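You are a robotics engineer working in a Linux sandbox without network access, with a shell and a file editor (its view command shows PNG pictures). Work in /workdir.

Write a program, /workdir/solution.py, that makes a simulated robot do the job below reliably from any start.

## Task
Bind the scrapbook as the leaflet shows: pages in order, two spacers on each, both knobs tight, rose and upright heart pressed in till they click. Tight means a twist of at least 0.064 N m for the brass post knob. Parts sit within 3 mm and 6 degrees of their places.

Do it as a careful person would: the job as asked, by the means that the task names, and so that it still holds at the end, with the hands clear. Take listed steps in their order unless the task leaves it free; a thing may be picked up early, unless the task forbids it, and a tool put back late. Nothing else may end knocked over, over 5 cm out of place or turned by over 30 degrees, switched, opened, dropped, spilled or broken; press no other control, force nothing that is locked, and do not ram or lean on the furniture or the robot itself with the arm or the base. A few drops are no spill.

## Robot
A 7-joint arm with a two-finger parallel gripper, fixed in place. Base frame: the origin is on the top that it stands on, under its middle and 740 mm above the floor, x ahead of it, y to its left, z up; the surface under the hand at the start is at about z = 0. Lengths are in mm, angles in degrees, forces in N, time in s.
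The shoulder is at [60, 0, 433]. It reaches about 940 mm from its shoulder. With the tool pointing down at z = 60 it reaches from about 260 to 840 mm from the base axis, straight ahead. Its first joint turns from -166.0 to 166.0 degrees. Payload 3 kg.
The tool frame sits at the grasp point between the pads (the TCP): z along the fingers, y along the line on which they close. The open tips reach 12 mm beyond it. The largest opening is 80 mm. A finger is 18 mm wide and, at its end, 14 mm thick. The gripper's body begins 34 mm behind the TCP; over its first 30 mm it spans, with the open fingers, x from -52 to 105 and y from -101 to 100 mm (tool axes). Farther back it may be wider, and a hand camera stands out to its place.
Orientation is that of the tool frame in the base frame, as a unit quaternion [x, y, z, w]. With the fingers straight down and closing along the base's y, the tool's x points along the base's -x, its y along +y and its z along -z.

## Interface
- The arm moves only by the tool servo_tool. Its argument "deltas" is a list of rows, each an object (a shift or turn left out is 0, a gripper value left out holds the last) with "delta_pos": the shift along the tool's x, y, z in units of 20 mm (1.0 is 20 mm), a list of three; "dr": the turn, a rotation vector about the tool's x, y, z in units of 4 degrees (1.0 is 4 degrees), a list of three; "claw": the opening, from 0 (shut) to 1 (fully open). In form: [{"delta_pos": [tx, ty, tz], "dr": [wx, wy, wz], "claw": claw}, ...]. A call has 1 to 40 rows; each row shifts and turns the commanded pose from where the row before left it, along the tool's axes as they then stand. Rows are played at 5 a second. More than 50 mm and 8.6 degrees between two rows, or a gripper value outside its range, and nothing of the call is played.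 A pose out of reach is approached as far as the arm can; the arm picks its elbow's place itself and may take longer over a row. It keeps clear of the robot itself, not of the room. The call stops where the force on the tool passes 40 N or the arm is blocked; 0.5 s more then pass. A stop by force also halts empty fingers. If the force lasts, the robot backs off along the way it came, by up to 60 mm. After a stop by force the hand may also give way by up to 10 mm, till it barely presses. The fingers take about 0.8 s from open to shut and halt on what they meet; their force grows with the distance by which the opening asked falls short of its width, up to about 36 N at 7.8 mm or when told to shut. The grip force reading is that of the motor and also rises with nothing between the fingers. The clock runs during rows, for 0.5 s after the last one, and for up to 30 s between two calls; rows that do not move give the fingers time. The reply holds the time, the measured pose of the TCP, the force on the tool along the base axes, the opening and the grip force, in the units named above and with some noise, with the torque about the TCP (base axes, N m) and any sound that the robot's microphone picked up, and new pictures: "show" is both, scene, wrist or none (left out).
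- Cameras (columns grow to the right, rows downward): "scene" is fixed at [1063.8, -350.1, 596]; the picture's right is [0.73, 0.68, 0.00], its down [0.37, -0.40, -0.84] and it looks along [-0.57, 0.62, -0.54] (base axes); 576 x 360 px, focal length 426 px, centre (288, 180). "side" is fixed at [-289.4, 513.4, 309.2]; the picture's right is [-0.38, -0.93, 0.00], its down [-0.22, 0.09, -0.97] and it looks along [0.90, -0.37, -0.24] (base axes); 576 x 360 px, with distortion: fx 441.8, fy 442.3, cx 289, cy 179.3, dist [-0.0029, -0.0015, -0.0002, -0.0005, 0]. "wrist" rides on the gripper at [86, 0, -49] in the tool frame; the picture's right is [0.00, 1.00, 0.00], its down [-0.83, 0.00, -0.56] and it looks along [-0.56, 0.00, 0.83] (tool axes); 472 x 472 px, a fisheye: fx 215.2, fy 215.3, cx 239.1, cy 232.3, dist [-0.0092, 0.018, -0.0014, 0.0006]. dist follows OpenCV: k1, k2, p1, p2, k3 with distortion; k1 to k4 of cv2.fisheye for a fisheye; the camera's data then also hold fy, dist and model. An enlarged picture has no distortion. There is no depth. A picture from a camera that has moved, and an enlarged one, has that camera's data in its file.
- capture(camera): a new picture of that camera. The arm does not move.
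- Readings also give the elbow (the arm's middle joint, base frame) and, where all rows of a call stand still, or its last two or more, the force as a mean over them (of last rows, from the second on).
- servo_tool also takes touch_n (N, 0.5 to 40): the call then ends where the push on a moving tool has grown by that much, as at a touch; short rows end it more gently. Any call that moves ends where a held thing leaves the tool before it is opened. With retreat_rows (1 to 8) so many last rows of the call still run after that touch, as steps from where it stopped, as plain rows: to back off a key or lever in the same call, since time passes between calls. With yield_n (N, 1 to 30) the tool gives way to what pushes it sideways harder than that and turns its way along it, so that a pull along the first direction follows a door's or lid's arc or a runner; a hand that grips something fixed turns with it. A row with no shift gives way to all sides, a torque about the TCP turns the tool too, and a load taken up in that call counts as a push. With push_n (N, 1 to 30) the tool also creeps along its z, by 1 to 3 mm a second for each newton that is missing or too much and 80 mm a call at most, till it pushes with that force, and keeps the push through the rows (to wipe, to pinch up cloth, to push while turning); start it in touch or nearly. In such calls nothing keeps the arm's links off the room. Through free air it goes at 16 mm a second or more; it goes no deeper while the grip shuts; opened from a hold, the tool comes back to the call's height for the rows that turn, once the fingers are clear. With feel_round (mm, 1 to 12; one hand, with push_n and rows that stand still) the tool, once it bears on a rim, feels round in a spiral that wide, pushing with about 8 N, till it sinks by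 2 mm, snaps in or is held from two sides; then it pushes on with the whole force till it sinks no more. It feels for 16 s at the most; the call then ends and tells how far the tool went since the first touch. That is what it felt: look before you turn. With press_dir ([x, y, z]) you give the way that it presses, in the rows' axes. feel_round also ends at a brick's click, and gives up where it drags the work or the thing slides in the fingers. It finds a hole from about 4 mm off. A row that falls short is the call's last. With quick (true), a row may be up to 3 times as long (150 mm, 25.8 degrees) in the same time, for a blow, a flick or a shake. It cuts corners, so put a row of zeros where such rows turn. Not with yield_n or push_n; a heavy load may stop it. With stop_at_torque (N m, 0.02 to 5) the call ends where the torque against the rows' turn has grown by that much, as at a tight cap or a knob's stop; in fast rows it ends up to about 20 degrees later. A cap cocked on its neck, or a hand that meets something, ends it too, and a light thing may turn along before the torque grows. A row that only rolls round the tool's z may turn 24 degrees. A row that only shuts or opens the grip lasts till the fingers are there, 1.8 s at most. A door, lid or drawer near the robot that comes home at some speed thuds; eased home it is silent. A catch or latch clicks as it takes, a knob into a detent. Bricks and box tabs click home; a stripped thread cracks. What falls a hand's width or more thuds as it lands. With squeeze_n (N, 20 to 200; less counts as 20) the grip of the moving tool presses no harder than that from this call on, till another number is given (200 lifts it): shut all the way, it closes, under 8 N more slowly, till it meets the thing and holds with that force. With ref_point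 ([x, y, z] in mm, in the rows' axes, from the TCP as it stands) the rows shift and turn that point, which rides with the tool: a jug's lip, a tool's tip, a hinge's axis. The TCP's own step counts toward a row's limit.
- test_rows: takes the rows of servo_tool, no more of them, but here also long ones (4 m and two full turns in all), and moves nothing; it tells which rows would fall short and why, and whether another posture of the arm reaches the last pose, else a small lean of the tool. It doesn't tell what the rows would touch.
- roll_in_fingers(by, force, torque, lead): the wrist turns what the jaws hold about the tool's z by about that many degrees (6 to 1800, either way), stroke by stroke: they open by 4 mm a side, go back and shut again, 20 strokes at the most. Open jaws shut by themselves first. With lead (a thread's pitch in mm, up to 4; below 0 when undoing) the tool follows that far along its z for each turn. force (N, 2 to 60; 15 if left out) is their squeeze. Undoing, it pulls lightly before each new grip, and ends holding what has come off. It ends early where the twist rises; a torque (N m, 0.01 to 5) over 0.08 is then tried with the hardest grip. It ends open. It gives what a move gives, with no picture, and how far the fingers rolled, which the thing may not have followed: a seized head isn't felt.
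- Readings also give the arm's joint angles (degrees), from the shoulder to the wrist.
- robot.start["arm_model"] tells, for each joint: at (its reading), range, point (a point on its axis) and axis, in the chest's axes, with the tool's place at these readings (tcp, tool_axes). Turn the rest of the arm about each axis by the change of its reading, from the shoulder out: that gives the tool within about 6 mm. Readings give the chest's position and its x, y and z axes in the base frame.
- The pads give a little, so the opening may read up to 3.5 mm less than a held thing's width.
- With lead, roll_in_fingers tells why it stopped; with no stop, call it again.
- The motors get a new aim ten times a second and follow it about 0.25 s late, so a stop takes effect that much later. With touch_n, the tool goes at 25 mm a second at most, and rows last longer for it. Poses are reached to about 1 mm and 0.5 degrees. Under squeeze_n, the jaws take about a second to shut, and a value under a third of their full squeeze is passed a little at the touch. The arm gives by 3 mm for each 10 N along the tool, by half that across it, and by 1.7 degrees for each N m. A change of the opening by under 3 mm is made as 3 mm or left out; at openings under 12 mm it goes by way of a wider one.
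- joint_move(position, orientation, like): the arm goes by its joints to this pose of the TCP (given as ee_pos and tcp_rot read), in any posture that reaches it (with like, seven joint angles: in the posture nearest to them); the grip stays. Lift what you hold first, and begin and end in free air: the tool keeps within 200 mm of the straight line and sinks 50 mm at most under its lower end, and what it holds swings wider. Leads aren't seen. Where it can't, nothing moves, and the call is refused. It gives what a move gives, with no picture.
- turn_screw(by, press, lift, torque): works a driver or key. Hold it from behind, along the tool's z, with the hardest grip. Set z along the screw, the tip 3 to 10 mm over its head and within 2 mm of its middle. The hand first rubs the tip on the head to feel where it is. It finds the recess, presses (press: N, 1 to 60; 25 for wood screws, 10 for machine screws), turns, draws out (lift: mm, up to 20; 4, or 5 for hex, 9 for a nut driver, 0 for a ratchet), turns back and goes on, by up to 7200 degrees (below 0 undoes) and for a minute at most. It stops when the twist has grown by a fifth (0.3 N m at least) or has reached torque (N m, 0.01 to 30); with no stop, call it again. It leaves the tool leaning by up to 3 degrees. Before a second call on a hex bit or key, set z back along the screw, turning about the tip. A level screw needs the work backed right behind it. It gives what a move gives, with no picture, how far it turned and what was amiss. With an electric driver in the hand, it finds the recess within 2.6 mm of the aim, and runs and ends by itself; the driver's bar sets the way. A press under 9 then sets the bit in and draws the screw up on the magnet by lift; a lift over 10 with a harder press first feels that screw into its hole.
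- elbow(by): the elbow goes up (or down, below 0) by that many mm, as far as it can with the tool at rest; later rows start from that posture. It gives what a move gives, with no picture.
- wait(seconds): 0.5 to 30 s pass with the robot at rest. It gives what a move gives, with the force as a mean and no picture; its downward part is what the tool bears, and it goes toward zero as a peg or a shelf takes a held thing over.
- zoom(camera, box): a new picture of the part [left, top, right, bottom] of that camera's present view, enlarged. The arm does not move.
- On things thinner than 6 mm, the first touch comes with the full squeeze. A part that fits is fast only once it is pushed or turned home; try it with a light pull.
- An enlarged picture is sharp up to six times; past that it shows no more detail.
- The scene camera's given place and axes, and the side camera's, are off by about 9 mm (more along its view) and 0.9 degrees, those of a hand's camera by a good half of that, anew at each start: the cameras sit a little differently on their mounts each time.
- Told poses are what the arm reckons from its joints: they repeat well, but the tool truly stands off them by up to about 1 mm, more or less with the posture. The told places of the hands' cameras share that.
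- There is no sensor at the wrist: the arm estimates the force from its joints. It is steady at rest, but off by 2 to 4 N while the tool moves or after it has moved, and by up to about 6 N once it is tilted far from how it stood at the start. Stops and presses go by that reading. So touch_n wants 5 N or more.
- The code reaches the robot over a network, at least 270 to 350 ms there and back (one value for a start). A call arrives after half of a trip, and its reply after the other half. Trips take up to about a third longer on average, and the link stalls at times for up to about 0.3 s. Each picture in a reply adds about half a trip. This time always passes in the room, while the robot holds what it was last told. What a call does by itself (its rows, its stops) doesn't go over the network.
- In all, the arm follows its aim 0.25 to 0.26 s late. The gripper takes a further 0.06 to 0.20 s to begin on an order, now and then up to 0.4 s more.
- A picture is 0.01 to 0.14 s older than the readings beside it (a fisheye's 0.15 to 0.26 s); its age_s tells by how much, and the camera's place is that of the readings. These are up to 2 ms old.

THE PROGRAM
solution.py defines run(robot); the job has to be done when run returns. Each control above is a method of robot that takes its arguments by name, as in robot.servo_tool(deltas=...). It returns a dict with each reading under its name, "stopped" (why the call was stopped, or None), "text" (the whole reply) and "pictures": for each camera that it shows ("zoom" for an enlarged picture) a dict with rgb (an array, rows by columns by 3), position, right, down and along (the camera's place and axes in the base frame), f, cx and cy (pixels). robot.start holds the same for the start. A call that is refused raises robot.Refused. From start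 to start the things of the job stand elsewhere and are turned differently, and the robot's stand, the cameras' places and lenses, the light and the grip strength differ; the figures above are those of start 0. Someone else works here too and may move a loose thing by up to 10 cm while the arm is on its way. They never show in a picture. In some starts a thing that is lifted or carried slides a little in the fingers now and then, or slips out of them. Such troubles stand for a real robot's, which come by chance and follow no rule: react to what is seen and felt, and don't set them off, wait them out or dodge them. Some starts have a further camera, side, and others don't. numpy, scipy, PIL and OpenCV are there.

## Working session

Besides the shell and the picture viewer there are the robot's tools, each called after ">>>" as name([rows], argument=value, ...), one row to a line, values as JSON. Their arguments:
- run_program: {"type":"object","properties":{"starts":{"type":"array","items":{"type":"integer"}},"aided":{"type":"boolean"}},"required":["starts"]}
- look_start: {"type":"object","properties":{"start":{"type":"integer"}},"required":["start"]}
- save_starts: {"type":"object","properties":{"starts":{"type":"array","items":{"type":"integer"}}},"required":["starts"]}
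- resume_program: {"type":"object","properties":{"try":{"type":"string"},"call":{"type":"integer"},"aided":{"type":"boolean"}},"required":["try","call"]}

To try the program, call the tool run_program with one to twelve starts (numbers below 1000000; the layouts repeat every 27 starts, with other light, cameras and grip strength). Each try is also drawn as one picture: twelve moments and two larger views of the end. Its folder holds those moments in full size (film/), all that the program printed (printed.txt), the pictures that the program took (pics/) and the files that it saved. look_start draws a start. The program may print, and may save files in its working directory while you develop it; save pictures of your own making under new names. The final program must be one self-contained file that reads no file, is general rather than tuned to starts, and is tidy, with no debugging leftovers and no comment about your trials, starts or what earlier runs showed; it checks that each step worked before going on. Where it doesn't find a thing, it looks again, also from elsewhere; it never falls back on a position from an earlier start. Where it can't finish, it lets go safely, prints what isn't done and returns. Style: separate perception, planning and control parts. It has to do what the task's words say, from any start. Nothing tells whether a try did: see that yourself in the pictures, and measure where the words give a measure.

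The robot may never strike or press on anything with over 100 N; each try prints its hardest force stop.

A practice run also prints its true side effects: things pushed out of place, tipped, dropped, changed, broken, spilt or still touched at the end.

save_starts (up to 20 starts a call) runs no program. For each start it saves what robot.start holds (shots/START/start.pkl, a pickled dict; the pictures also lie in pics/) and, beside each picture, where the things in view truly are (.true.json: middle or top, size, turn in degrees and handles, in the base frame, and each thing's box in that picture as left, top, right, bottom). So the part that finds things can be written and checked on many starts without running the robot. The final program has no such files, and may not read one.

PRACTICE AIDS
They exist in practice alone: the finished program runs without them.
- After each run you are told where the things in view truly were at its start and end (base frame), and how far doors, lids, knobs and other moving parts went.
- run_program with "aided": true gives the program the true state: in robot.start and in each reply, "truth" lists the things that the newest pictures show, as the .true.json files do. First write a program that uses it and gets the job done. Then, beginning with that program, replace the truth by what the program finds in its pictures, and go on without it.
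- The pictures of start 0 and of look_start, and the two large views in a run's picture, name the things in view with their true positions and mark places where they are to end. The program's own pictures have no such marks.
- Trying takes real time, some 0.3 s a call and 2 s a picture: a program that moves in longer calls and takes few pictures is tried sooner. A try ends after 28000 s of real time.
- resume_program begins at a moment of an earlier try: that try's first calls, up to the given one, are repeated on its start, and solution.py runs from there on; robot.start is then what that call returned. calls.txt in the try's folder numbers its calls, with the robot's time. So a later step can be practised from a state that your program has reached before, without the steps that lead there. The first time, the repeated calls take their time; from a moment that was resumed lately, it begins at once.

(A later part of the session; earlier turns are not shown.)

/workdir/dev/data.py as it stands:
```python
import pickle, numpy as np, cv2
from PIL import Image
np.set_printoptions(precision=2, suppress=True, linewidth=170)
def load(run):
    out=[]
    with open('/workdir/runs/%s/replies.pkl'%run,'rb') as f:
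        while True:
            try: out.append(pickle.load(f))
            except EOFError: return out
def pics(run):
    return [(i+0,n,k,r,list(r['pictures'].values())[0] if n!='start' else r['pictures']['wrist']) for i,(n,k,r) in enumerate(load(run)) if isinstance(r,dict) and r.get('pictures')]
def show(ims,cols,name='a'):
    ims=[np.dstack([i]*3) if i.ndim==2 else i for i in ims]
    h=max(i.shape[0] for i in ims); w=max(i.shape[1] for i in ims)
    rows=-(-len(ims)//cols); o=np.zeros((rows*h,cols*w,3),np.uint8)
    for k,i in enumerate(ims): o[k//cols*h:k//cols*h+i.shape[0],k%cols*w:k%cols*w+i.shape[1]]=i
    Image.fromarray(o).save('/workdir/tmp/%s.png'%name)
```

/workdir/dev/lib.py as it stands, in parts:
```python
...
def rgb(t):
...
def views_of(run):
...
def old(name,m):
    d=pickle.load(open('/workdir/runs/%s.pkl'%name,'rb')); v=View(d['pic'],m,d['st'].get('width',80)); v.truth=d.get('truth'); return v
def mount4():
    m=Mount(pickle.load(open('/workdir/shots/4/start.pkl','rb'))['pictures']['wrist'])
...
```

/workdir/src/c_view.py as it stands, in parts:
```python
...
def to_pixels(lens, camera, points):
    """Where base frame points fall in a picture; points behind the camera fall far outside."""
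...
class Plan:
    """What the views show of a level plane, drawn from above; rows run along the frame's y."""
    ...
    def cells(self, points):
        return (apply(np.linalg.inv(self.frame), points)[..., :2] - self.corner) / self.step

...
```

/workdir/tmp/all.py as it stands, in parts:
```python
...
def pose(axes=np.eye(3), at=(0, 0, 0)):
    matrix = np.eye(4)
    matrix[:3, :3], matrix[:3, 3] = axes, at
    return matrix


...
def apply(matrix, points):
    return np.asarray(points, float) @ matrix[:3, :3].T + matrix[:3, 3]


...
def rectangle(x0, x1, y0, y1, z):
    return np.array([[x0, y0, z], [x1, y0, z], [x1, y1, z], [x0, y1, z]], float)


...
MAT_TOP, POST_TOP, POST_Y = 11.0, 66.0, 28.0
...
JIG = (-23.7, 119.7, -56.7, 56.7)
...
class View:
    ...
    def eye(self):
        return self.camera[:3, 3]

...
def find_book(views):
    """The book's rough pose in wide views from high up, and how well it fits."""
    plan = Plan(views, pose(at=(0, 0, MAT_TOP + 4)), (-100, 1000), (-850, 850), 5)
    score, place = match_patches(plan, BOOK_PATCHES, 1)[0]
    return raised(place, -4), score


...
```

```bash
cd /workdir && cat src/e_find.py && cat dev/lib.py dev/rec.py dev/t1.py && cat solution.py | tail -80
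```

```text
def match_patches(plan, patches, count, barred=None):
    """The level poses at which coloured patches fit a plan best, best first, with their scores."""
    middle = patches[0][0].mean(0)
    half = int(np.linalg.norm(patches[0][0] - middle, axis=1).max() / plan.step) + 1
    emphasis = np.float32([1, 3, 3])
    picture = cv2.copyMakeBorder(plan.tones * emphasis, *[half] * 4, cv2.BORDER_REPLICATE)
    picture -= picture.mean((0, 1))
    picture += np.random.default_rng(0).normal(0, 0.03, picture.shape).astype(np.float32)
    found = []
    for turn in range(0, 360, 12):
        drawing, mask = np.zeros((2, 2 * half + 1, 2 * half + 1, 3), np.float32)
        for corners, colour in patches:
            cells = np.int32(((corners - middle) @ spin(UP, turn).T)[:, :2] / plan.step * 8 + half * 8)
            cv2.fillConvexPoly(drawing, cells, (tones(colour) * emphasis).tolist(), shift=3)
            cv2.fillConvexPoly(mask, cells, (1, 1, 1), shift=3)
        scores = np.nan_to_num(cv2.matchTemplate(picture, drawing, cv2.TM_CCOEFF_NORMED, mask=mask))
        scores[~plan.seen if barred is None else barred | ~plan.seen] = -1
        row, column = np.unravel_index(np.argmax(scores), scores.shape)
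        centred = level_pose(plan.point(column, row), yaw(plan.frame) + turn)
        found.append((float(scores[row, column]), centred @ pose(at=-middle)))
    return sorted(found, key=lambda match: -match[0])[:count]


LEVEL = springs((20, 20, 2), (0.5, 0.5, 15))


def find_book(views):
    """The book's rough pose in wide views from high up, and how well it fits."""
    plan = Plan(views, pose(at=(0, 0, MAT_TOP + 4)), (-100, 1000), (-850, 850), 5)
    score, place = match_patches(plan, BOOK_PATCHES, 1)[0]
    return raised(place, -4), score


def sharpen_book(book, view):
    """The book's pose from a nearer view, given a rough one."""
    plan = Plan([view], raised(book, 6), (-130, 230), (-160, 160), 2.5)
    patches = [(rectangle(-40, 136, -72, 72, 0), BROWN), *BOOK_PATCHES[2:]]
    starts = [raised(place, -6) for _, place in match_patches(plan, patches, 4)]
    places = [fit(BOOK_SHAPE, start, [view], (7, 6, 5, 4, 3, 2, 2), springs((20, 20, 15), (1, 1, 15)),
                  start) for start in starts]
    return max(places, key=lambda place: agreement(BOOK_SHAPE, place, [view]))


def find_leaflet(book, views):
    """The leaflet stands behind the mat; this finds just where."""
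    starts = [book @ pose(at=(48 + x, y, -MAT_TOP)) for x in (-14, 0, 14) for y in range(190, 260, 8)]
    places = [fit(LEAFLET_SHAPE, start, views, (10, 6, 4, 2), springs((20, 20, 0.1), (0.1, 0.1, 3)), start)
              for start in starts]
    return max(places, key=lambda place: agreement(LEAFLET_SHAPE, place, views))


class Thing:
    """A loose part. A rough one was only spotted from afar, and may be of a like kind."""

    def __init__(self, kind, place, rough=False):
        self.kind, self.place, self.rough = kind, place, rough
        self.misses = 0

    @property
    def middle(self):
        return apply(self.place, self.kind.middle)

    @property
    def solids(self):
        return [apply(self.place, solid) for solid in self.kind.solids]


def nearest_views(views, point, count):
    seeing = [view for view in views if view.sees(point[None])[0]]
    return sorted(seeing, key=lambda view: view.pixel_size(point))[:count]


def find_sheet(kind, plan, views, barred):
    """A page or the cover: first by its colours, then by its edges."""
    best, best_score = None, 0.4
    for likeness, start in match_patches(plan, kind.patches, 4, barred):
        if likeness < 0.5:
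            break
        near = nearest_views(views, apply(start, kind.middle), 2)
        for drop in (4, 12):
            place = fit(kind.shape, raised(start, -drop), near, (8, 6, 5, 4, 3, 2, 2), springs(8, 4))
            score = agreement(kind.shape, place, near)
            if score > best_score:
                best, best_score = Thing(kind, place), score
    return best


CUES = {'red': ((0, 0, 1), 15, 0.3), 'yellow': ((0, 1, 0), 9, 0.15), 'light': ((1, 1 / 3, 2 / 3), 8, 0.15)}


def spot_small_parts(plan, eye, solids, stands):
    """Cue, place and strength of each small blob that stands out from the mat or the table."""
    spots = []
    hidden = plan.shadow(solids, eye, 2.5) | ~plan.seen
    behind_stands = plan.shadow(stands, eye, 1.5)
    for cue, (blend, radius, threshold) in CUES.items():
        tone = plan.tones @ np.float32(blend)
        free = np.float32(~hidden if cue == 'red' else ~hidden & ~behind_stands)
        around = (cv2.GaussianBlur(layer, (0, 0), 14 / plan.step) for layer in (tone * free, free))
        tone = np.where(free, tone, np.divide(next(around), next(around) + 1e-6)).astype(np.float32)
        tone = cv2.GaussianBlur(tone, (0, 0), 1 / plan.step)
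        rise = cv2.morphologyEx(tone, cv2.MORPH_TOPHAT, disc(1.7 * radius / plan.step)) * free
        kernel = np.float32(disc(radius / plan.step))
        strength = cv2.filter2D(np.minimum(rise, 3 * threshold), -1, kernel / kernel.sum())
        strength = cv2.GaussianBlur(strength, (0, 0), 2 / plan.step) / threshold
        peaks = (strength > 1) & (strength == cv2.dilate(strength, disc(1.2 * radius / plan.step)))
        for row, column in np.argwhere(peaks):
            point = plan.point(column, row)
            if all(np.linalg.norm(point - other) > CUES[name][1] + 3 for name, other, _ in spots):
                spots.append((cue, point, float(strength[row, column])))
    return spots


def resting_poses(kind, eye, point, floors):
    """Ways in which a small part could lie on one of the floors, behind a spot seen from the eye."""
    for lean, towards in kind.leans:
        tipped = spin(spin(UP, towards) @ Y, lean)
        alike = kind in (SPACER, KNOB) and lean % 180 == 0
        for turn in (0,) if alike else range(0, 360, 30):
            axes = spin(UP, turn) @ tipped
            for floor in floors:
                height = floor - ((kind.points - kind.middle) @ axes[2]).min()
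                middle = eye + (point - eye) * (eye[2] - height) / (eye[2] - point[2])
                yield pose(axes, middle - axes @ kind.middle)


def recognise(kinds, views, point, floors):
    """Which of the kinds lies at a spot of the first view, and how; with the share of edges seen."""
    tries = []
    for kind in kinds:
        for start in resting_poses(kind, views[0].eye, point, floors):
            place = fit(kind.shape, start, views, (4, 3, 2))
            tries.append((agreement(kind.shape, place, views, 1.0), kind, place))
    tries.sort(key=lambda one: -one[0])
    things = [Thing(kind, fit(kind.shape, place, views, (2, 1.5, 1, 1, 0.6, 0.6)))
              for _, kind, place in tries[:8]]
    scores = [agreement(thing.kind.shape, thing.place, views) for thing in things]
    return things[np.argmax(scores)], max(scores)
import sys,glob,os
sys.path.insert(0,'/workdir/dev')
from data import *
_src=''.join(open(f).read() for f in sorted(glob.glob('/workdir/src/*.py')))
open('/workdir/tmp/all.py','w').write(_src)
exec(compile(_src,'/workdir/tmp/all.py','exec'))
def rgb(t):
    l,g,r=np.moveaxis(t,-1,0); R=l+(g+2*r)/3
    return np.clip(np.exp(np.stack([R,R-r,R-r-g],-1))-14,0,255).astype(np.uint8)
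def views_of(run):
    L=load(run); m=Mount(L[0][2]['pictures']['wrist']); out=[]; w=80
    for i,(n,k,r) in enumerate(L):
        if not isinstance(r,dict): continue
        w=r.get('width',w)
        if n!='start' and r.get('pictures'):
            v=View(list(r['pictures'].values())[0],m,w); v.n=i; v.reply=r; out.append(v)
    return m,out,L

def old(name,m):
    d=pickle.load(open('/workdir/runs/%s.pkl'%name,'rb')); v=View(d['pic'],m,d['st'].get('width',80)); v.truth=d.get('truth'); return v
def mount4():
    m=Mount(pickle.load(open('/workdir/shots/4/start.pkl','rb'))['pictures']['wrist'])
    m.error=pose(Rotation.from_rotvec([0.5,0.19,-0.03],degrees=True).as_matrix(),[-0.5,-1.75,8.3]); return m
def draw(view,shape,place,scale=1,im=None,colour=(0,255,255),text=None):
    im=cv2.resize(view.lens['rgb'],None,fx=scale,fy=scale,interpolation=cv2.INTER_CUBIC) if im is None else im
    P=apply(place,shape.edges_seen_from(apply(np.linalg.inv(place),view.eye))[:,:3]); P=P[view.sees(P)]
    for u,v in view.pixels(P)*scale:
        cv2.circle(im,(int(u*16-8),int(v*16-8)),12,colour,-1,cv2.LINE_AA,4)
    if text: cv2.putText(im,text,(3,14),0,.45,(255,255,0))
    return im
def brief(p):
    return '%s tilt %.1f yaw %.1f'%(np.round(p[:3,3],1),tilt(p),yaw(p))
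def family_report(fam,P,V,reach=1.0):
  for n,rows in fam.items():
    sh=rows if isinstance(rows,Shape) else Shape([rows])
    Ps=P if isinstance(P,list) else [P]*len(V)
    fs=[find_edges(sh,p,v,reach) for p,v in zip(Ps,V)]
    f=np.vstack(fs); ac=np.vstack([a[:,3:6]@p[:3,:3] for a,p in zip(fs,Ps)])
    out=[]
    for name,sel in (('+x',ac[:,0]>0),('-x',ac[:,0]<0),('+y',ac[:,1]>0),('-y',ac[:,1]<0)):
        out.append(sel*ac[:,0 if 'x' in name else 1])
    A=np.c_[np.array(out).T,ac[:,2]]
    st=solve(A,f[:,6],f[:,7],0.2,np.eye(5)*1,np.zeros(5)); r=f[:,6]-A@st
    print('%8s'%n,'d(+x,-x,+y,-y,z)',st,'res',np.median(abs(r)).round(2),'distinct',f[:,7].mean().round(2))
import json
def truth_of(start):
    out={}
    for f in sorted(glob.glob('/workdir/shots/%d/pics/*.true.json'%start)):
        d=json.load(open(f)); d=d['things'] if isinstance(d,dict) and 'things' in d else d
        for t in d:
            if 'centre' in t: out[(t['name'],tuple(t['centre']))]=t
    return list(out.values())
def tri(V,px):
    A=np.zeros((3,3)); b=np.zeros(3)
    for v,p in zip(V,px):
        if p is None: continue
        r=v.rays(p); M=np.eye(3)-np.outer(r,r); A+=M; b+=M@v.eye
    return np.linalg.solve(A,b)
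def flat(v,frame,xr,yr,res=20,grid=2,gain=True):
    xs,ys=np.meshgrid(np.arange(*xr,1/res),np.arange(yr[1],yr[0],-1/res))
    im=rgb(v.tones_at(apply(frame,np.dstack([xs,ys,0*xs]))))
    if gain: im=np.clip((im/255.)**0.7*300,0,255).astype(np.uint8)
    for x in np.arange(np.ceil(xr[0]/grid)*grid,xr[1],grid):
        cv2.putText(im,'%g'%x,(int((x-xr[0])*res),10),0,.35,(0,255,255))
        for y in np.arange(np.ceil(yr[0]/grid)*grid,yr[1],grid):
            cv2.circle(im,(int((x-xr[0])*res),int((yr[1]-y)*res)),1,(0,255,255),-1); cv2.putText(im,'%g'%y,(0,int((yr[1]-y)*res)),0,.35,(0,255,255))
    return im


# ---- development wrapper
import pickle as _pickle, time as _time
class Recorder:
    def __init__(self, robot):
        self._r, self.start, self.Refused = robot, robot.start, robot.Refused
        self._f = open('replies.pkl', 'wb'); self._t = open('log.txt', 'w'); self._n = 0; self._t0 = _time.time()
        _pickle.dump(('start', {}, robot.start), self._f)
    def say(self, *a):
        print(*a, file=self._t, flush=True)
    def __getattr__(self, name):
        def call(**k):
            self._n += 1
            short = {a: (len(b) if a == 'deltas' else b) for a, b in k.items()}
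            try:
                r = getattr(self._r, name)(**k)
            except self.Refused as e:
                _pickle.dump((name, k, str(e)), self._f); self.say('  #%d' % self._n, name, short, 'REFUSED', e); raise
            _pickle.dump((name, k, r), self._f); self._f.flush()
            text = ' ; '.join(l for l in r['text'].split('\n') if not l.startswith(('chest', 'elbow', 'tcp_rot', 'joints allow')))
            self.say('  #%d w%d' % (self._n, _time.time() - self._t0), name, short, text)
            return r
        return call
from lib import *
import time
books=pickle.load(open('/workdir/tmp/books.pkl','rb'))
ims=[]
for s in books:
    m,V,L=views_of('011_start%d'%s); B,err=books[s]
    t0=time.time(); P,sc=find_book(V[:1]); t1=time.time()
    near=nearest_views(V[1:],B[:3,3],1)[0]
    Q=sharpen_book(P,near); t2=time.time()
    print(s,'book %.2f'%sc,np.round(apart(P,B),1),np.round(apart(Q,B),1),'%.2f'%agreement(BOOK_SHAPE,Q,[near]),'t %.1f %.1f'%(t1-t0,t2-t1),end=' ')
    m.error=err
    Lf=find_leaflet(B,V[1:]); print('leaflet',brief(np.linalg.inv(B)@Lf),'%.2f'%agreement(LEAFLET_SHAPE,Lf,V[1:]),'t %.1f'%(time.time()-t2))
    plan=Plan(V[1:],raised(B,4),(-480,580),(-300,330),3.5)
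    fixed=[apply(B,slab(JIG,0,6)),*[apply(B,p) for p in POSTS],apply(Lf,LEAFLET_FACE),ROBOT_STAND]
    barred=plan.shadow(fixed,B[:3,3]+[0,0,1e5],10)
    T=truth_of(s); things=[]; t0=time.time()
    for k in PAGES+[FRONT_COVER]:
        th=find_sheet(k,plan,V[1:],barred); t=[t for t in T if k.name.split()[0] in t['name']][0]
        if th is None: print('   MISSED',k.name); continue
        things.append(th); c=apply(th.place,[54 if k in PAGES else 48,0,5.2])
        print('   %-12s'%k.name,np.round(c-t['centre'],1),'yaw %.1f tilt %.1f/%d'%(wrap(yaw(th.place)-t['yaw']),tilt(th.place),t['tilt']),'%.2f'%agreement(k.shape,th.place,nearest_views(V[1:],th.middle,2)),[round(a,2) for a,_ in match_patches(plan,k.patches,2,barred)])
    big=Plan(V[1:],raised(B,4),(-400,500),(-260,260),1); im=rgb(big.tones); t0=time.time()
    for v in V[1:]:
        p=Plan([v],raised(B,4),(-480,580),(-300,330),1.5)
        for cue,pt,st in spot_small_parts(p,v.eye,fixed+[x for t in things for x in t.solids],[apply(B@S,STAND_BODY) for S in STANDS]):
            if nearest_views(V[1:],pt,1)[0] is v:
                c=tuple(big.cells(pt).astype(int)); cv2.circle(im,c,13,{'red':(255,0,0),'yellow':(255,255,0),'light':(0,255,255)}[cue]); 
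                im=np.ascontiguousarray(im[::-1]); cv2.putText(im,'%.1f'%st,(c[0]+12,520-c[1]),0,.4,(0,0,0)); im=np.ascontiguousarray(im[::-1])
    ims.append(im[::-1])
print(time.time()-t0)
show(ims,2)
    return [pose(spin(UP, turn * t) @ spin(lean, t) @ a[:3, :3], a[:3, 3] + t * shift)
            for t in np.arange(1, count + 1) / count]


def ring(radius, z, count=24, at=(0.0, 0.0)):
    turn = np.arange(count) * 2 * np.pi / count
    return np.c_[at[0] + radius * np.cos(turn), at[1] + radius * np.sin(turn), np.full(count, z)]


def rectangle(x0, x1, y0, y1, z):
    return np.array([[x0, y0, z], [x1, y0, z], [x1, y1, z], [x0, y1, z]], float)


def lattice(x0, x1, y0, y1, z, step):
    xs, ys = (np.linspace(a, b, int(abs(b - a) / step) + 2) for a, b in ((x0, x1), (y0, y1)))
    return np.array([[x, y, z] for x in xs for y in ys])


def along(corners, step, closed=True):
    """Evenly spread points on a polygon, and the polygon's direction at each."""
    corners = np.vstack([corners, corners[:1]]) if closed else np.asarray(corners, float)
    sides = np.diff(corners, axis=0)
    ends = np.cumsum(np.linalg.norm(sides, axis=1))
    count = max(2, int(ends[-1] / step))
    spots = (np.arange(count) + 0.5) * ends[-1] / count
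    side = np.searchsorted(ends, spots)
    way = unit(sides[side])
    return corners[side + 1] - way * (ends[side] - spots)[:, None], way


# ---- development wrapper
import pickle as _pickle, time as _time
class Recorder:
    def __init__(self, robot):
        self._r, self.start, self.Refused = robot, robot.start, robot.Refused
        self._f = open('replies.pkl', 'wb'); self._t = open('log.txt', 'w'); self._n = 0; self._t0 = _time.time()
        _pickle.dump(('start', {}, robot.start), self._f)
    def say(self, *a):
        print(*a, file=self._t, flush=True)
    def __getattr__(self, name):
        def call(**k):
            self._n += 1
            short = {a: (len(b) if a == 'deltas' else b) for a, b in k.items()}
            try:
                r = getattr(self._r, name)(**k)
            except self.Refused as e:
                _pickle.dump((name, k, str(e)), self._f); self.say('  #%d' % self._n, name, short, 'REFUSED', e); raise
            _pickle.dump((name, k, r), self._f); self._f.flush()
            text = ' ; '.join(l for l in r['text'].split('\n') if not l.startswith(('chest', 'elbow', 'tcp_rot', 'joints allow')))
            self.say('  #%d w%d' % (self._n, _time.time() - self._t0), name, short, text)
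            return r
        return call
def run(robot):
    robot=Recorder(robot)
    r=robot.start
    aim=pose(Rotation.from_quat(r['tcp_rot']).as_matrix(),r['ee_pos'])
    def move(*goals):
        nonlocal aim
        rows=[]
        for g in goals:
            for p in line(aim,g,45,8):
                d=np.linalg.inv(aim)@p
                rows.append({'delta_pos':(d[:3,3]/20).tolist(),'dr':(Rotation.from_matrix(d[:3,:3]).as_rotvec(degrees=True)/4).tolist()}); aim=p
        robot.test_rows(deltas=rows[:40])
        for i in range(0,len(rows),40): r=robot.servo_tool(deltas=rows[i:i+40])
        now=pose(Rotation.from_quat(r['tcp_rot']).as_matrix(),r['ee_pos'])
        if r['stopped'] or apart(now,aim)[0]>3: aim=now; print('short',r['text'][-200:])
    b=bearing(aim[:3,3])
    up=aim.copy(); up[2,3]=360
    move(up,pose(hand_axes(b+180,30),spin(UP,b)@[450,0,450]))
    robot.capture(camera='wrist')
    T={t['name']:t for t in r['truth']}
    c=np.array(T['front cover']['centre']); v=np.array(T['blue album page']['centre'])+T['green album page']['centre']-np.array(T['pink album page']['centre'])-T['yellow album page']['centre']
    K=level_pose([c[0],c[1],0],round(bearing(v)/45)*45)@pose(at=(0,-126,0))
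    for x in sorted((-220,0,220),key=lambda x:np.linalg.norm(apply(K,[x,0,0])-aim[:3,3])):
        cam=apply(K,[x,-10,330]); 
        d=np.hypot(cam[0],cam[1]); cam[:2]*=np.clip(d,420,720)/d
        A=hand_axes(yaw(K)-90,15)
        move(pose(A,cam-A@[86,0,-49]))
        robot.capture(camera='wrist')
```

View /workdir/tmp/a.png

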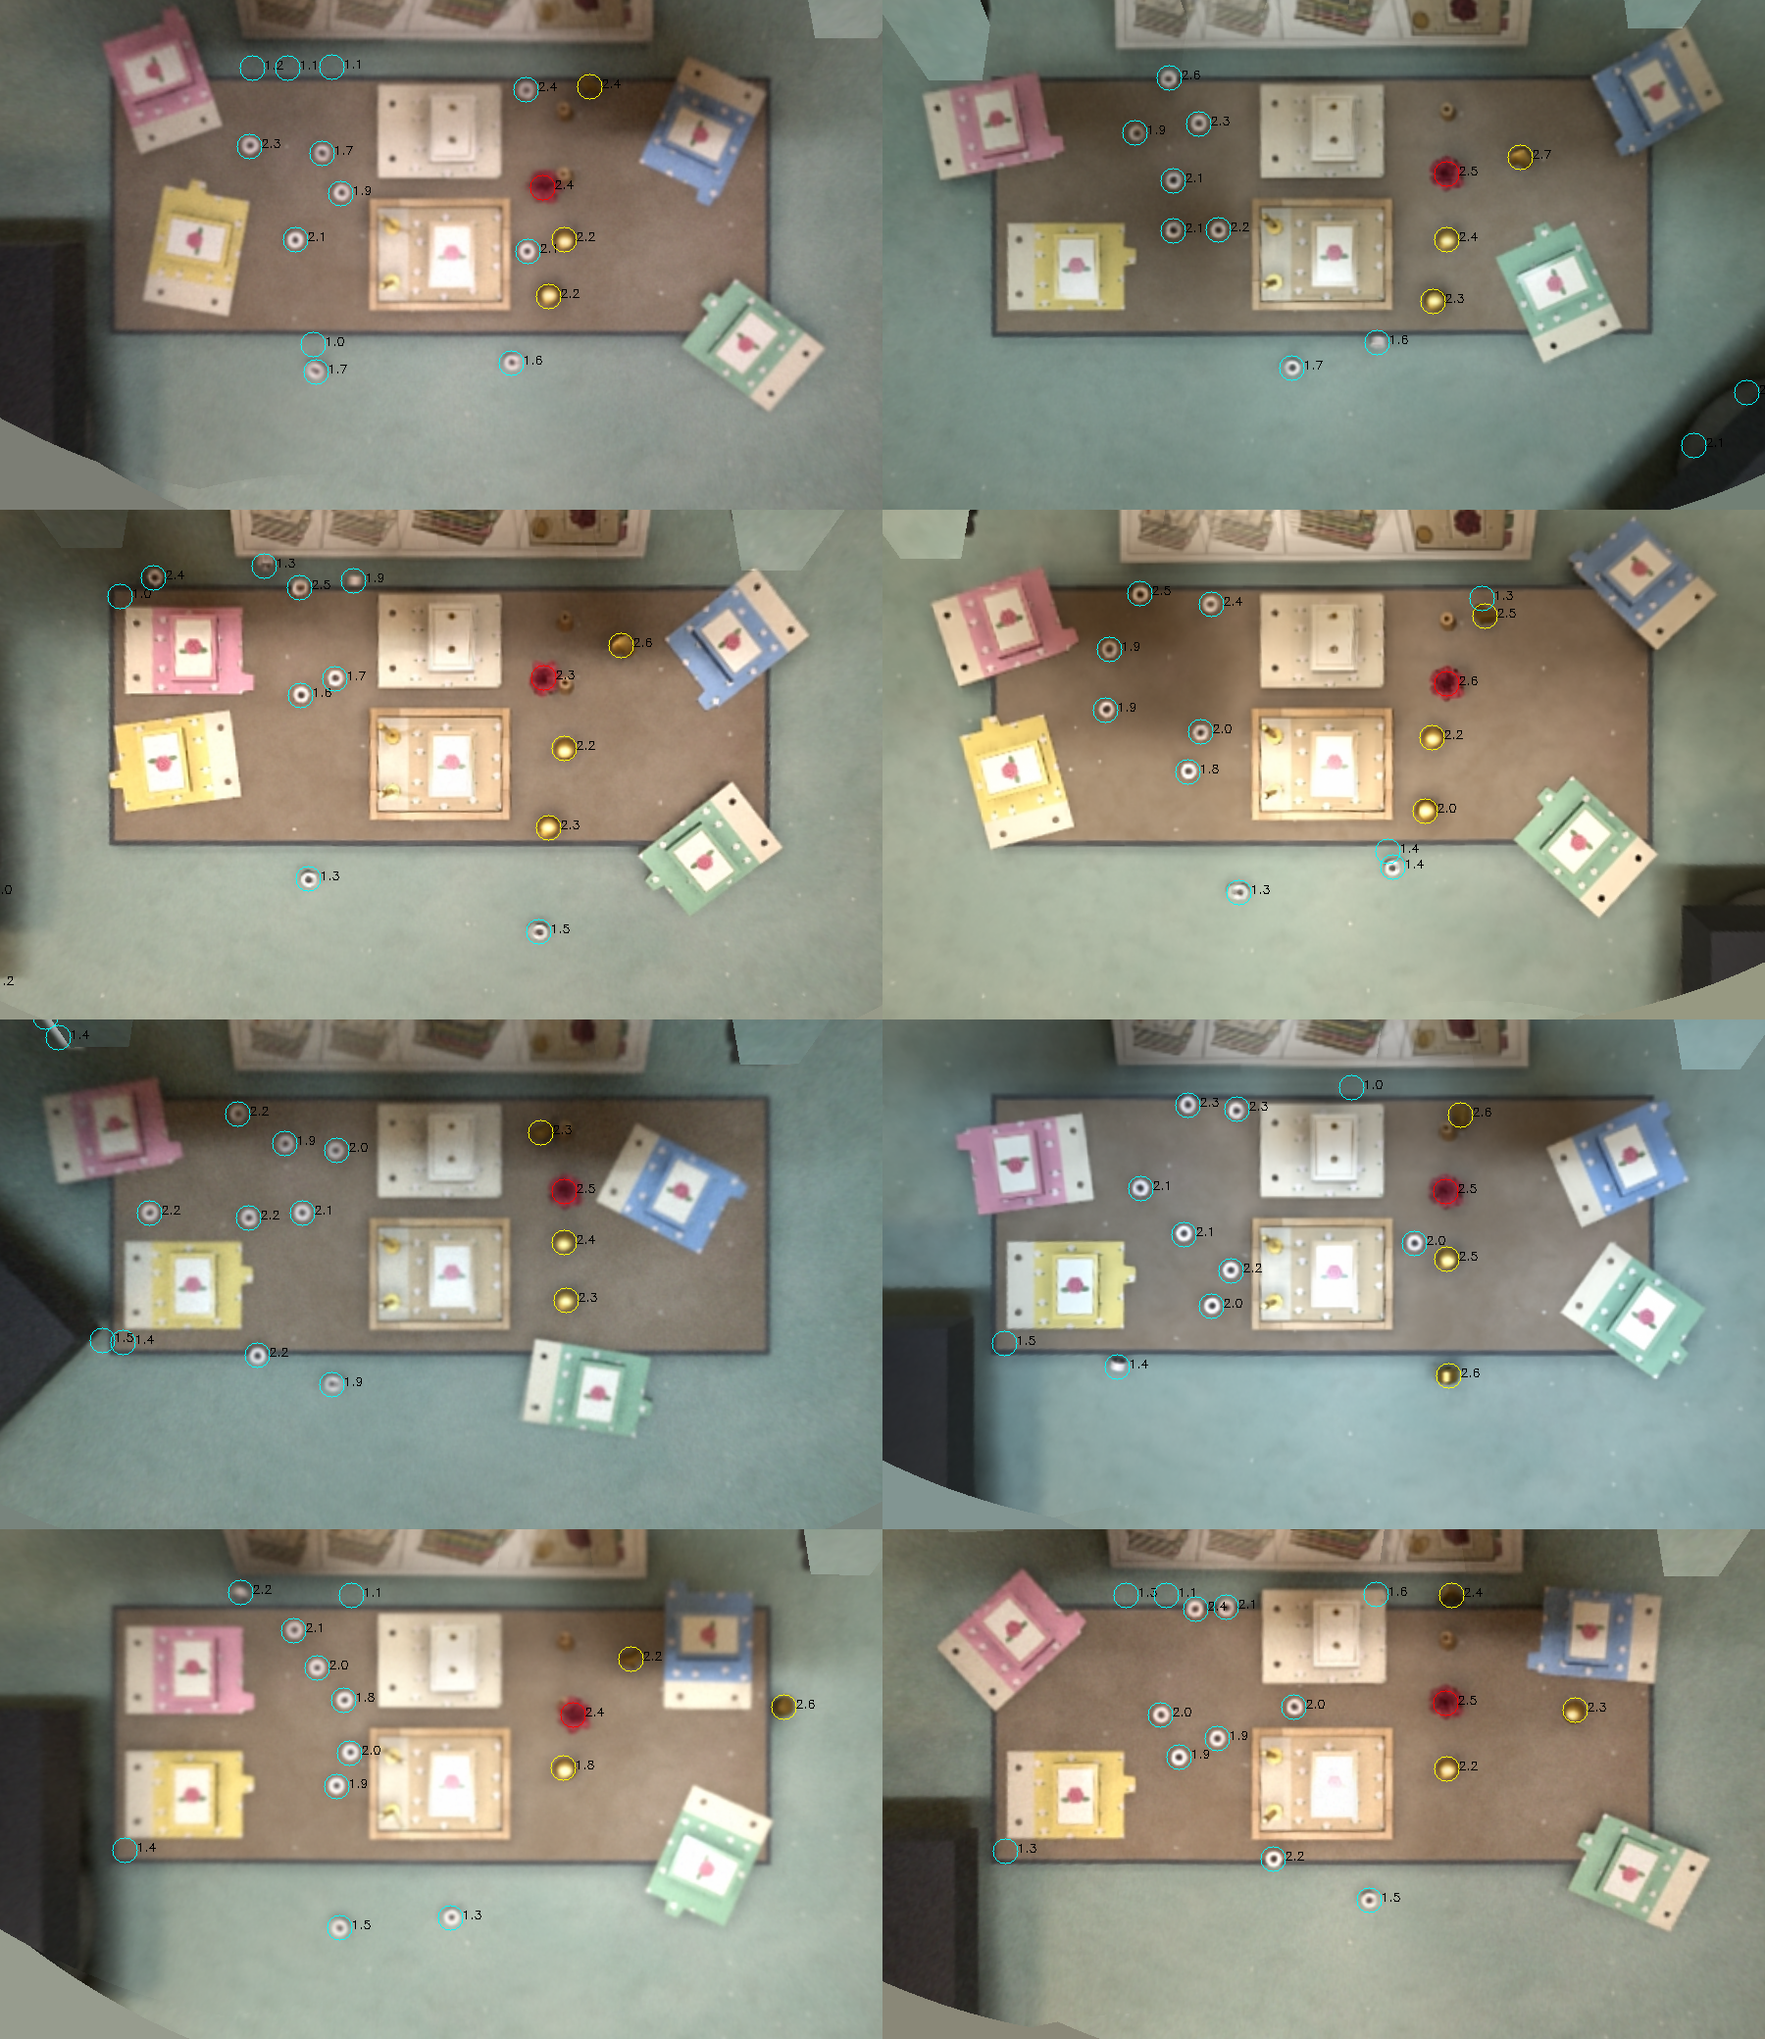

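```bash
cd /workdir && cat dev/data.py && cat > dev/t2.py <<'E'
from lib import *
books=pickle.load(open('/workdir/tmp/books.pkl','rb'))
ims=[]
for s in list(books)[:6]:
    m,V,L=views_of('011_start%d'%s); B,err=books[s]
    plan = Plan(V[:1], pose(at=(0, 0, MAT_TOP + 4)), (-100, 1000), (-850, 850), 3.5)
    im=rgb(plan.tones)
    P,sc=find_book(V[:1])
    for p,c in ((P,(255,0,0)),(B,(0,255,0))):
        cv2.polylines(im,[np.int32(plan.cells(apply(p,rectangle(*JIG,0))))],True,c)
    ims.append(im[::-1].copy())
show(ims,6)
import shutil; shutil.copy('/workdir/tmp/a.png','/workdir/tmp/b.png')
E
cp tmp/a.png tmp/spots.png; cd dev && python t2.py; cp ../tmp/spots.png ../tmp/a.png
```

```text
import pickle, numpy as np, cv2
from PIL import Image
np.set_printoptions(precision=2, suppress=True, linewidth=170)
def load(run):
    out=[]
    with open('/workdir/runs/%s/replies.pkl'%run,'rb') as f:
        while True:
            try: out.append(pickle.load(f))
            except EOFError: return out
def pics(run):
    return [(i+0,n,k,r,list(r['pictures'].values())[0] if n!='start' else r['pictures']['wrist']) for i,(n,k,r) in enumerate(load(run)) if isinstance(r,dict) and r.get('pictures')]
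def show(ims,cols,name='a'):
    ims=[np.dstack([i]*3) if i.ndim==2 else i for i in ims]
    h=max(i.shape[0] for i in ims); w=max(i.shape[1] for i in ims)
    rows=-(-len(ims)//cols); o=np.zeros((rows*h,cols*w,3),np.uint8)
    for k,i in enumerate(ims): o[k//cols*h:k//cols*h+i.shape[0],k%cols*w:k%cols*w+i.shape[1]]=i
    Image.fromarray(o).save('/workdir/tmp/%s.png'%name)
```

View /workdir/tmp/b.png

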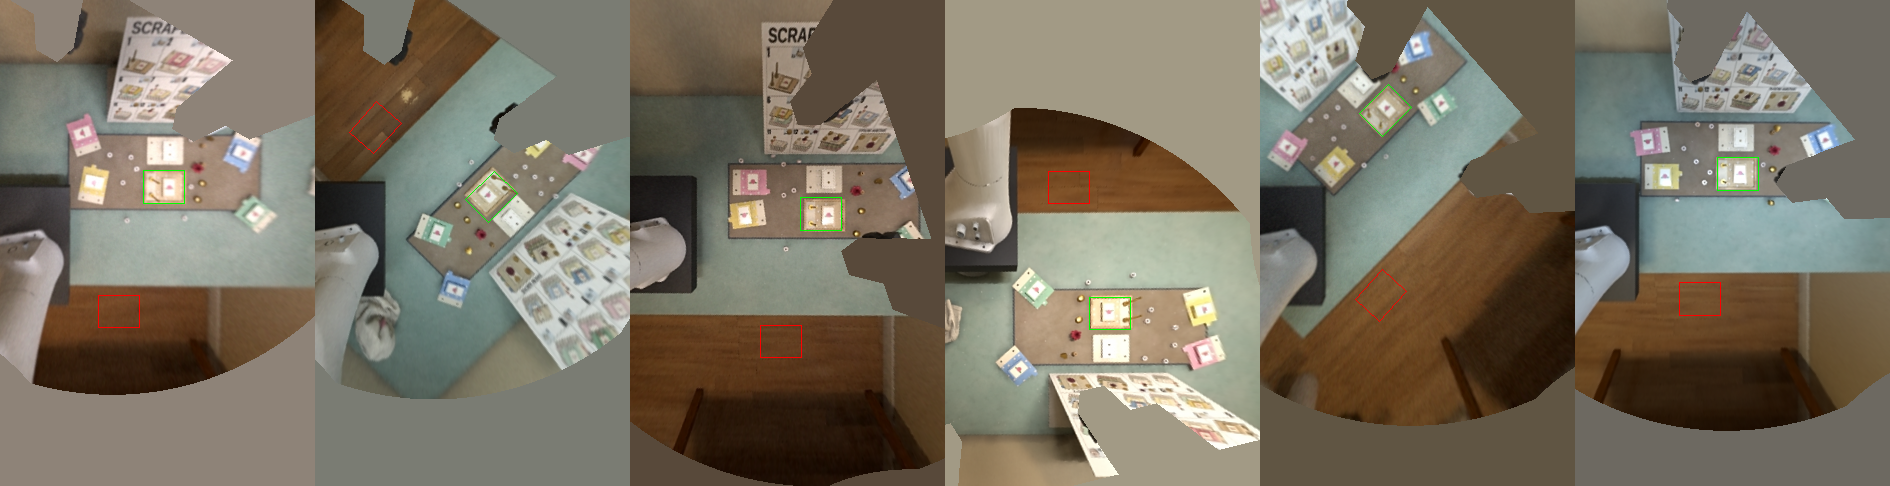

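```bash
cd /workdir && ls runs/009_start4 runs/010_start7 runs/007_start4; grep -v '^$' runs/009_start4/printed.txt | cut -c1-330 | tail -32; echo ----; cut -c1-300 runs/010_start19/printed.txt | tail -16; cat dev/e6.py; ls tmp
```

```text
runs/007_start4:
calls.txt
film
film.png
fing.pkl
hand1.pkl
hand2.pkl
hand3.pkl
p0.pkl
p1.pkl
p2.pkl
pics
pk0.pkl
printed.txt
sd.pkl
solution.py
top.pkl
y0.pkl
y1.pkl
y2.pkl

runs/009_start4:
calls.txt
film
film.png
kn0.pkl
kn1.pkl
kn2.pkl
kn3.pkl
kn4.pkl
kn5.pkl
pg0.pkl
pg1.pkl
pg2.pkl
pg3.pkl
pics
printed.txt
ro0.pkl
ro1.pkl
ro2.pkl
ro3.pkl
ro4.pkl
ro5.pkl
solution.py
sp0.pkl
sp1.pkl
sp2.pkl
sp3.pkl

runs/010_start7:
calls.txt
film
film.png
h.pkl
pics
printed.txt
side.pkl
solution.py
exact [320. 311.  45.] [[1.2, -0.3, 0.3], [-0.9, 0.3, 0.5], [-0.6, 0.3, 0.3], [1.0, 0.2, -0.5]]
grip 0 65.0 42.8 [-0.5, 1.4, 0.6] None 14.9
exact [582. 195.  96.] [[0.8, 0.3, 0.3], [0.7, 0.0, 0.0], [-0.9, 0.0, 0.1], [0.3, 0.2, 0.0]]
go [582. 195.  80.] {'touch_n': 10} | time: 26.4 ; ee_pos: [582.6, 195.6, 82.2] ; tcp_rot: [0.0, 1.0, 0.0, -0.003] ; wrist_force: [-1.9, 0.7, 5.3] ; torque: [-0.24, 0.16, 0.05] ; width: 64.6 ; grasp_force: 41.4 ; joints allow a turn about the tool's z of: [140.0, -270.0]
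go [582. 195.  36.] {'touch_n': 10} | time: 29.7 ; ee_pos: [582.6, 195.9, 40.2] ; tcp_rot: [0.0, 1.0, 0.0, 0.0] ; wrist_force: [-0.9, 0.4, 0.9] ; torque: [-0.16, -0.06, 0.06] ; width: 64.6 ; grasp_force: 41.6 ; joints allow a turn about the tool's z of: [140.0, -270.0] ; stopped in row 6: the force on the tool changed by as much
grip 1 79.7 0.1 [-0.3, 0.8, 0.3] None 31.5
grip 0.4 31.7 0.0 [1.6, 0.2, 1.5] None 36.2
exact [447. 203.  45.] [[0.1, -0.8, 0.7], [0.0, 0.6, -0.7], [0.0, -0.4, -0.1], [0.1, -0.3, -0.1]]
grip 0 13.9 42.8 [-0.2, 0.0, 1.6] None 43.7
exact [522. 167.  94.] [[0.3, -0.6, 0.5], [0.1, -0.6, 0.4], [-0.2, 0.2, -0.7]]
go [522. 167.  48.] {'touch_n': 10} | time: 54.0 ; ee_pos: [521.4, 166.2, 48.5] ; tcp_rot: [0.0, 1.0, -0.001, -0.001] ; wrist_force: [0.4, 1.0, 0.8] ; torque: [-0.23, 0.04, 0.05] ; width: 13.9 ; grasp_force: 42.6 ; joints allow a turn about the tool's z of: [150.0, -280.0]
grip 0.35 27.9 0.0 [0.4, 0.9, 0.9] None 55.8
grip 0.5 40.0 0.1 [0.6, 1.2, 0.8] None 61.0
exact [698. 155.  45.] [[0.3, -1.0, 1.8], [0.0, 0.8, -0.2], [-0.4, -0.8, -0.3], [-0.1, 0.3, -0.3]]
grip 0 20.5 42.9 [-0.4, 0.3, 0.5] None 68.3
exact [522. 223.  96.] [[0.2, -0.8, 1.0], [-0.6, -0.6, -0.2], [0.3, 0.1, -0.2]]
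go [522. 223.  80.] {'touch_n': 6} | time: 77.7 ; ee_pos: [522.0, 222.8, 89.7] ; tcp_rot: [0.0, 1.0, 0.0, 0.0] ; wrist_force: [-1.0, -0.5, 2.2] ; torque: [0.06, 0.1, 0.08] ; width: 20.5 ; grasp_force: 43.1 ; joints allow a turn about the tool's z of: [140.0, -280.0] ; stopped in row 5: the force on the tool changed by as much as
roll | time: 141.2 ; ee_pos: [521.8, 222.3, 88.1] ; tcp_rot: [-0.513, 0.858, 0.0, 0.008] ; wrist_force: [-0.8, 1.1, 0.4] ; mean force: [-0.93, 1.21, 0.32] ; torque: [-0.36, -0.1, 0.0] ; width: 33.1 ; grasp_force: 0.1 ; fingers rolled: 598.0 ; strokes: 9
roll | time: 205.3 ; ee_pos: [521.0, 221.2, 84.4] ; tcp_rot: [0.861, 0.508, -0.003, 0.004] ; wrist_force: [0.6, 0.9, 1.5] ; mean force: [0.44, 0.94, 1.44] ; torque: [-0.29, 0.14, -0.08] ; width: 33.7 ; grasp_force: 0.0 ; fingers rolled: 1080.0 ; strokes: 7
roll | time: 250.3 ; ee_pos: [521.8, 222.1, 82.8] ; tcp_rot: [0.046, 0.999, -0.003, 0.004] ; wrist_force: [0.4, 1.4, 1.6] ; mean force: [0.59, 1.47, 1.39] ; torque: [-0.25, 0.08, 0.03] ; width: 33.1 ; grasp_force: 0.1 ; fingers rolled: 467.0 ; strokes: 5 ; stopped: the twist at the wrist rose to the torque asked for
grip 0.65 52.0 0.0 [-0.7, -0.3, 0.3] None 256.6
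exact [699. 275.  60.] [[-0.5, 0.3, -0.8], [0.6, -0.4, 0.6], [-0.3, 0.3, 0.4], [-0.2, 0.4, -0.4]]
grip 0 24.8 42.4 [-0.6, -0.9, 5.8] None 265.0
exact [582. 309.  50.] [[1.2, 0.5, 0.3], [-0.5, -0.4, -0.3], [-0.5, -0.4, -0.3], [-0.5, -0.4, -0.3]]
go [582. 309.  30.] {'touch_n': 6} | time: 279.0 ; ee_pos: [582.4, 310.0, 41.8] ; tcp_rot: [-0.707, 0.708, 0.0, -0.001] ; wrist_force: [0.6, 0.8, 1.0] ; torque: [-0.25, 0.1, 0.14] ; width: 22.7 ; grasp_force: 42.8 ; joints allow a turn about the tool's z of: [210.0, -190.0] ; stopped in row 7: the force on the tool changed by as
go [582. 309.  30.] {'touch_n': 25} | time: 281.6 ; ee_pos: [583.3, 309.9, 41.1] ; tcp_rot: [0.707, -0.707, -0.004, 0.001] ; wrist_force: [-3.9, -0.6, 22.9] ; torque: [-0.22, 0.52, 0.12] ; width: 22.5 ; grasp_force: 42.8 ; joints allow a turn about the tool's z of: [210.0, -190.0]
grip 0.6 47.5 0.1 [0.5, 1.0, 0.5] None 284.6
----
wall 5761.716252326965
exact [648. 325.  60.] [[-0.4, -0.1, 0.5], [-0.3, 0.4, -0.3], [0.5, -0.6, -0.2], [-0.2, 0.4, -0.3]]
grip 0 32.5 18.0 [2.1, 1.2, -1.3] None 13.4
go [648. 325.  34.] {} | time: 15.0 ; ee_pos: [647.6, 325.0, 33.8] ; tcp_rot: [-0.706, 0.708, -0.001, 0.001] ; wrist_force: [2.2, 1.3, -1.3] ; mean force: [2.17, 1.21, -1.26] ; torque: [-0.1, 0.33, -0.02] ; width: 32.5 ; grasp_force: 18.1 ; joints allow a turn about the tool's z of: [210.0, -180.0]
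go [648. 325.  75.] {} | time: 16.2 ; ee_pos: [647.8, 324.7, 75.2] ; tcp_rot: [-0.706, 0.708, -0.001, 0.001] ; wrist_force: [1.0, 0.8, -1.7] ; torque: [-0.01, 0.29, -0.15] ; width: 32.5 ; grasp_force: 18.3 ; joints allow a turn about the tool's z of: [210.0, -180.0]
[{'name': 'red paper rose', 'centre': [648.0, 325.0, 70.0], 'size': [35.0, 36.0, 23.0], 'yaw': 2.0, 'tilt': 4, 'foot_top_z': [57.0, 83.0]}]
exact [537. 371.  46.] [[-0.4, 0.4, 0.0], [-0.4, 0.4, 0.0], [0.4, -0.2, -0.1], [0.5, -0.3, -0.1]]
go [537. 371.  24.] {'touch_n': 6} | time: 26.7 ; ee_pos: [536.3, 371.2, 34.9] ; tcp_rot: [-0.706, 0.708, -0.001, 0.001] ; wrist_force: [1.6, -0.9, -0.2] ; torque: [0.16, 0.3, 0.0] ; width: 33.2 ; grasp_force: 19.9 ; joints allow a turn about the tool's z of: [210.0, -190.0] ; stopped in row 8: the 
[{'name': 'red paper rose', 'centre': [537.0, 371.0, 30.0], 'size': [35.0, 36.0, 23.0], 'yaw': 2.0, 'tilt': 4, 'foot_top_z': [17.0, 43.0]}]
go [536.3 371.2  34.9] {'push_n': 6} | time: 30.2 ; ee_pos: [536.4, 371.3, 34.9] ; tcp_rot: [-0.706, 0.708, 0.0, 0.0] ; wrist_force: [-1.3, -2.9, 6.8] ; mean force: [-0.83, -2.54, 5.92] ; torque: [0.12, 0.37, 0.01] ; width: 33.2 ; grasp_force: 19.8 ; joints allow a turn about the tool's z of: [210.0
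go [536.4 371.3  34.9] {'push_n': 10} | time: 33.3 ; ee_pos: [536.6, 371.4, 34.9] ; tcp_rot: [-0.706, 0.708, 0.0, 0.0] ; wrist_force: [-3.0, -4.2, 11.4] ; mean force: [-2.56, -3.84, 10.05] ; torque: [0.11, 0.39, 0.01] ; width: 33.2 ; grasp_force: 20.4 ; joints allow a turn about the tool's z of: [21
go [536.6 371.4  34.9] {'push_n': 14} | time: 36.3 ; ee_pos: [536.7, 371.5, 34.9] ; tcp_rot: [-0.706, 0.708, 0.0, 0.0] ; wrist_force: [-3.9, -4.8, 13.7] ; mean force: [-3.89, -4.85, 13.54] ; torque: [0.09, 0.42, -0.02] ; width: 33.2 ; grasp_force: 20.3 ; joints allow a turn about the tool's z of: [2
go [536.7 371.5  34.9] {'push_n': 18} | time: 39.3 ; ee_pos: [536.7, 371.5, 34.9] ; tcp_rot: [-0.706, 0.708, 0.0, 0.0] ; wrist_force: [-3.9, -4.4, 17.3] ; mean force: [-4.06, -4.48, 17.6] ; torque: [0.06, 0.48, 0.0] ; width: 33.2 ; grasp_force: 20.4 ; joints allow a turn about the tool's z of: [210.
grip 0.65 52.1 0.0 [0.7, 1.7, -0.9] None 41.4
[{'name': 'red paper rose', 'centre': [537.0, 371.0, 28.0], 'size': [35.0, 36.0, 23.0], 'yaw': 2.0, 'tilt': 0, 'foot_top_z': [17.0, 40.0]}]
wall 5881.867062568665
import time
def run(robot):
    print('wall',time.time()%10000)
    a=B(robot)
    k={444:1,370:7,263:10,465:11,154:13,505:19}[int(robot.start['ee_pos'][0])]
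    ro=np.array(thing(robot.start,'rose')[0]['centre']); cv=thing(robot.start,'cover')[0]
    c=np.array(cv['centre']); s=1 if abs(cv['yaw'])<90 else -1
    sock=c[:2]+s*np.array([12,-12]); ro=ro[:2]+[-1,0]
    a.go([a.p[0],150,300],down(230)); a.go([*ro,100],down(270),claw=0.65)
    z={13:42,19:34}.get(k,38)
    a.exact([*ro,60]); a.go([*ro,z],step=10)
    a.grip(0,squeeze_n=200 if k==7 else 20)
    a.go([*ro,z],still=3,quiet=False)
    r=a.go([*ro,75],quiet=False); a.hand('h'); print(thing(a.last,'rose'))
    outside(a,robot,'side',[*ro,65],'side')
    if k in (1,7):
        a.go([*ro,z+1],step=5,touch_n=6); a.grip(0.65); a.go([*ro,80]); return
    a.go([*sock,75]); a.exact([*sock,z+12]); a.go([*sock,z-10],step=2,touch_n=6)
    a.hand('h2'); print(thing(a.last,'rose'))
    if k==10:
        a.grip(0.65); a.go([*sock,75]); a.grip(0); a.hand('h3'); print(thing(a.last,'rose'))
        for f in (6,10,15):
            a.go([*sock,40],step=2,touch_n=f); a.go(a.cp,still=3,quiet=False)
            if 'click' in a.last['text']: break
    else:
        for f in (6,10,14,18):
            r=a.go(a.cp,still=10,push_n=f)
            if 'click' in r['text']: break
        a.grip(0.65)
    a.go([*sock,90]); a.hand('h4'); print(thing(a.last,'rose'))
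    print('wall',time.time()%10000)
F.npy
a.png
all.py
b.png
books.pkl
m_scene.png
m_side.png
m_wrist.png
mont.py
ps.txt
show.py
spots.png
truth.txt
```

```bash
cd /workdir && grep -n "def zoom" -A14 dev/base.py; cat > dev/t3.py <<'E'
from lib import *
m=mount4()
for n in ('009_start4/pg0','009_start4/sp0','006_start4/c0','006_start4/h0'):
    try:
        v=old(n,m)
    except Exception as e: print(e); continue
    p=v.lens; print(n,p['f'],p['cx'],p['cy'],p['rgb'].shape)
    c=np.array([[0,0],[472,472],[236,236]]); fl=(c-[p['cx'],p['cy']])/p['f']
    print(' pinhole',fl*m.lens['f']+[m.lens['cx'],m.lens['cy']]); print(' fisheye',to_pixels(m.lens,np.eye(4),np.c_[fl,np.ones(3)]))
E
cd dev; python t3.py
```

```text
39:    def zoom(s,name,box,cam='wrist'):
40-        return s.save(name,s.r.zoom(camera=cam,box=[int(round(b)) for b in box]),'zoom')
41:    def zoomat(s,name,P,half=40):
42-        Rc=s.R@np.array([[0,-0.829,-0.559],[1,0,0],[0,-0.559,0.829]]); pc=s.p+s.R@[86,0,-49]
43-        v=Rc.T@(np.array(P)-pc); r=np.hypot(v[0],v[1]); th=np.arctan2(r,v[2])
44-        u=239.1+215.2*th*v[0]/r; w=232.3+215.3*th*v[1]/r
45-        return s.zoom(name,[u-half,w-half,u+half,w+half])
46-class B(A):
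47-    def __init__(s,robot):
48-        A.__init__(s,robot); s.cp,s.cR=s.p.copy(),s.R.copy()
49-    def sync(s): s.cp,s.cR=s.p.copy(),s.R.copy()
50-    def say(s,tag,r):
51-        print(tag,'|',' ; '.join(l for l in r['text'].split('\n') if not l.startswith(('chest','elbow','joint a'))))
52-    def go(s,p,R=None,step=40,claw=None,still=0,quiet=True,**k):
53-        R=s.cR if R is None else R; p=np.array(p,float)
54-        mp,mR=s.p,s.R; s.p,s.R=s.cp,s.cR
55-        rows=s.rows(p,R,step,claw=claw)+[{'delta_pos':[0,0,0]}]*still
009_start4/pg0 417.0 236.1 285.0 (472, 472, 3)
 pinhole [[117.26  85.22]
 [360.84 328.8 ]
 [239.05 207.01]]
 fisheye [[139.45 111.95]
 [344.45 315.85]
 [239.05 207.12]]
009_start4/sp0 673.2 236.2 -71.6 (472, 472, 3)
 pinhole [[163.59 255.19]
 [314.48 406.07]
 [239.04 330.63]]
 fisheye [[166.79 254.23]
 [300.91 374.85]
 [239.04 324.48]]
006_start4/c0 387.8 239.2 419.7 (472, 472, 3)
 pinhole [[106.36  -0.6 ]
 [368.29 261.32]
 [237.32 130.36]]
 fisheye [[143.45  64.39]
 [354.78 258.3 ]
 [237.44 137.16]]
006_start4/h0 1030.3 236.4 842.5 (472, 472, 3)
 pinhole [[189.72  56.33]
 [288.31 154.91]
 [239.02 105.62]]
 fisheye [[198.18  86.39]
 [285.57 159.19]
 [239.02 117.89]]
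```

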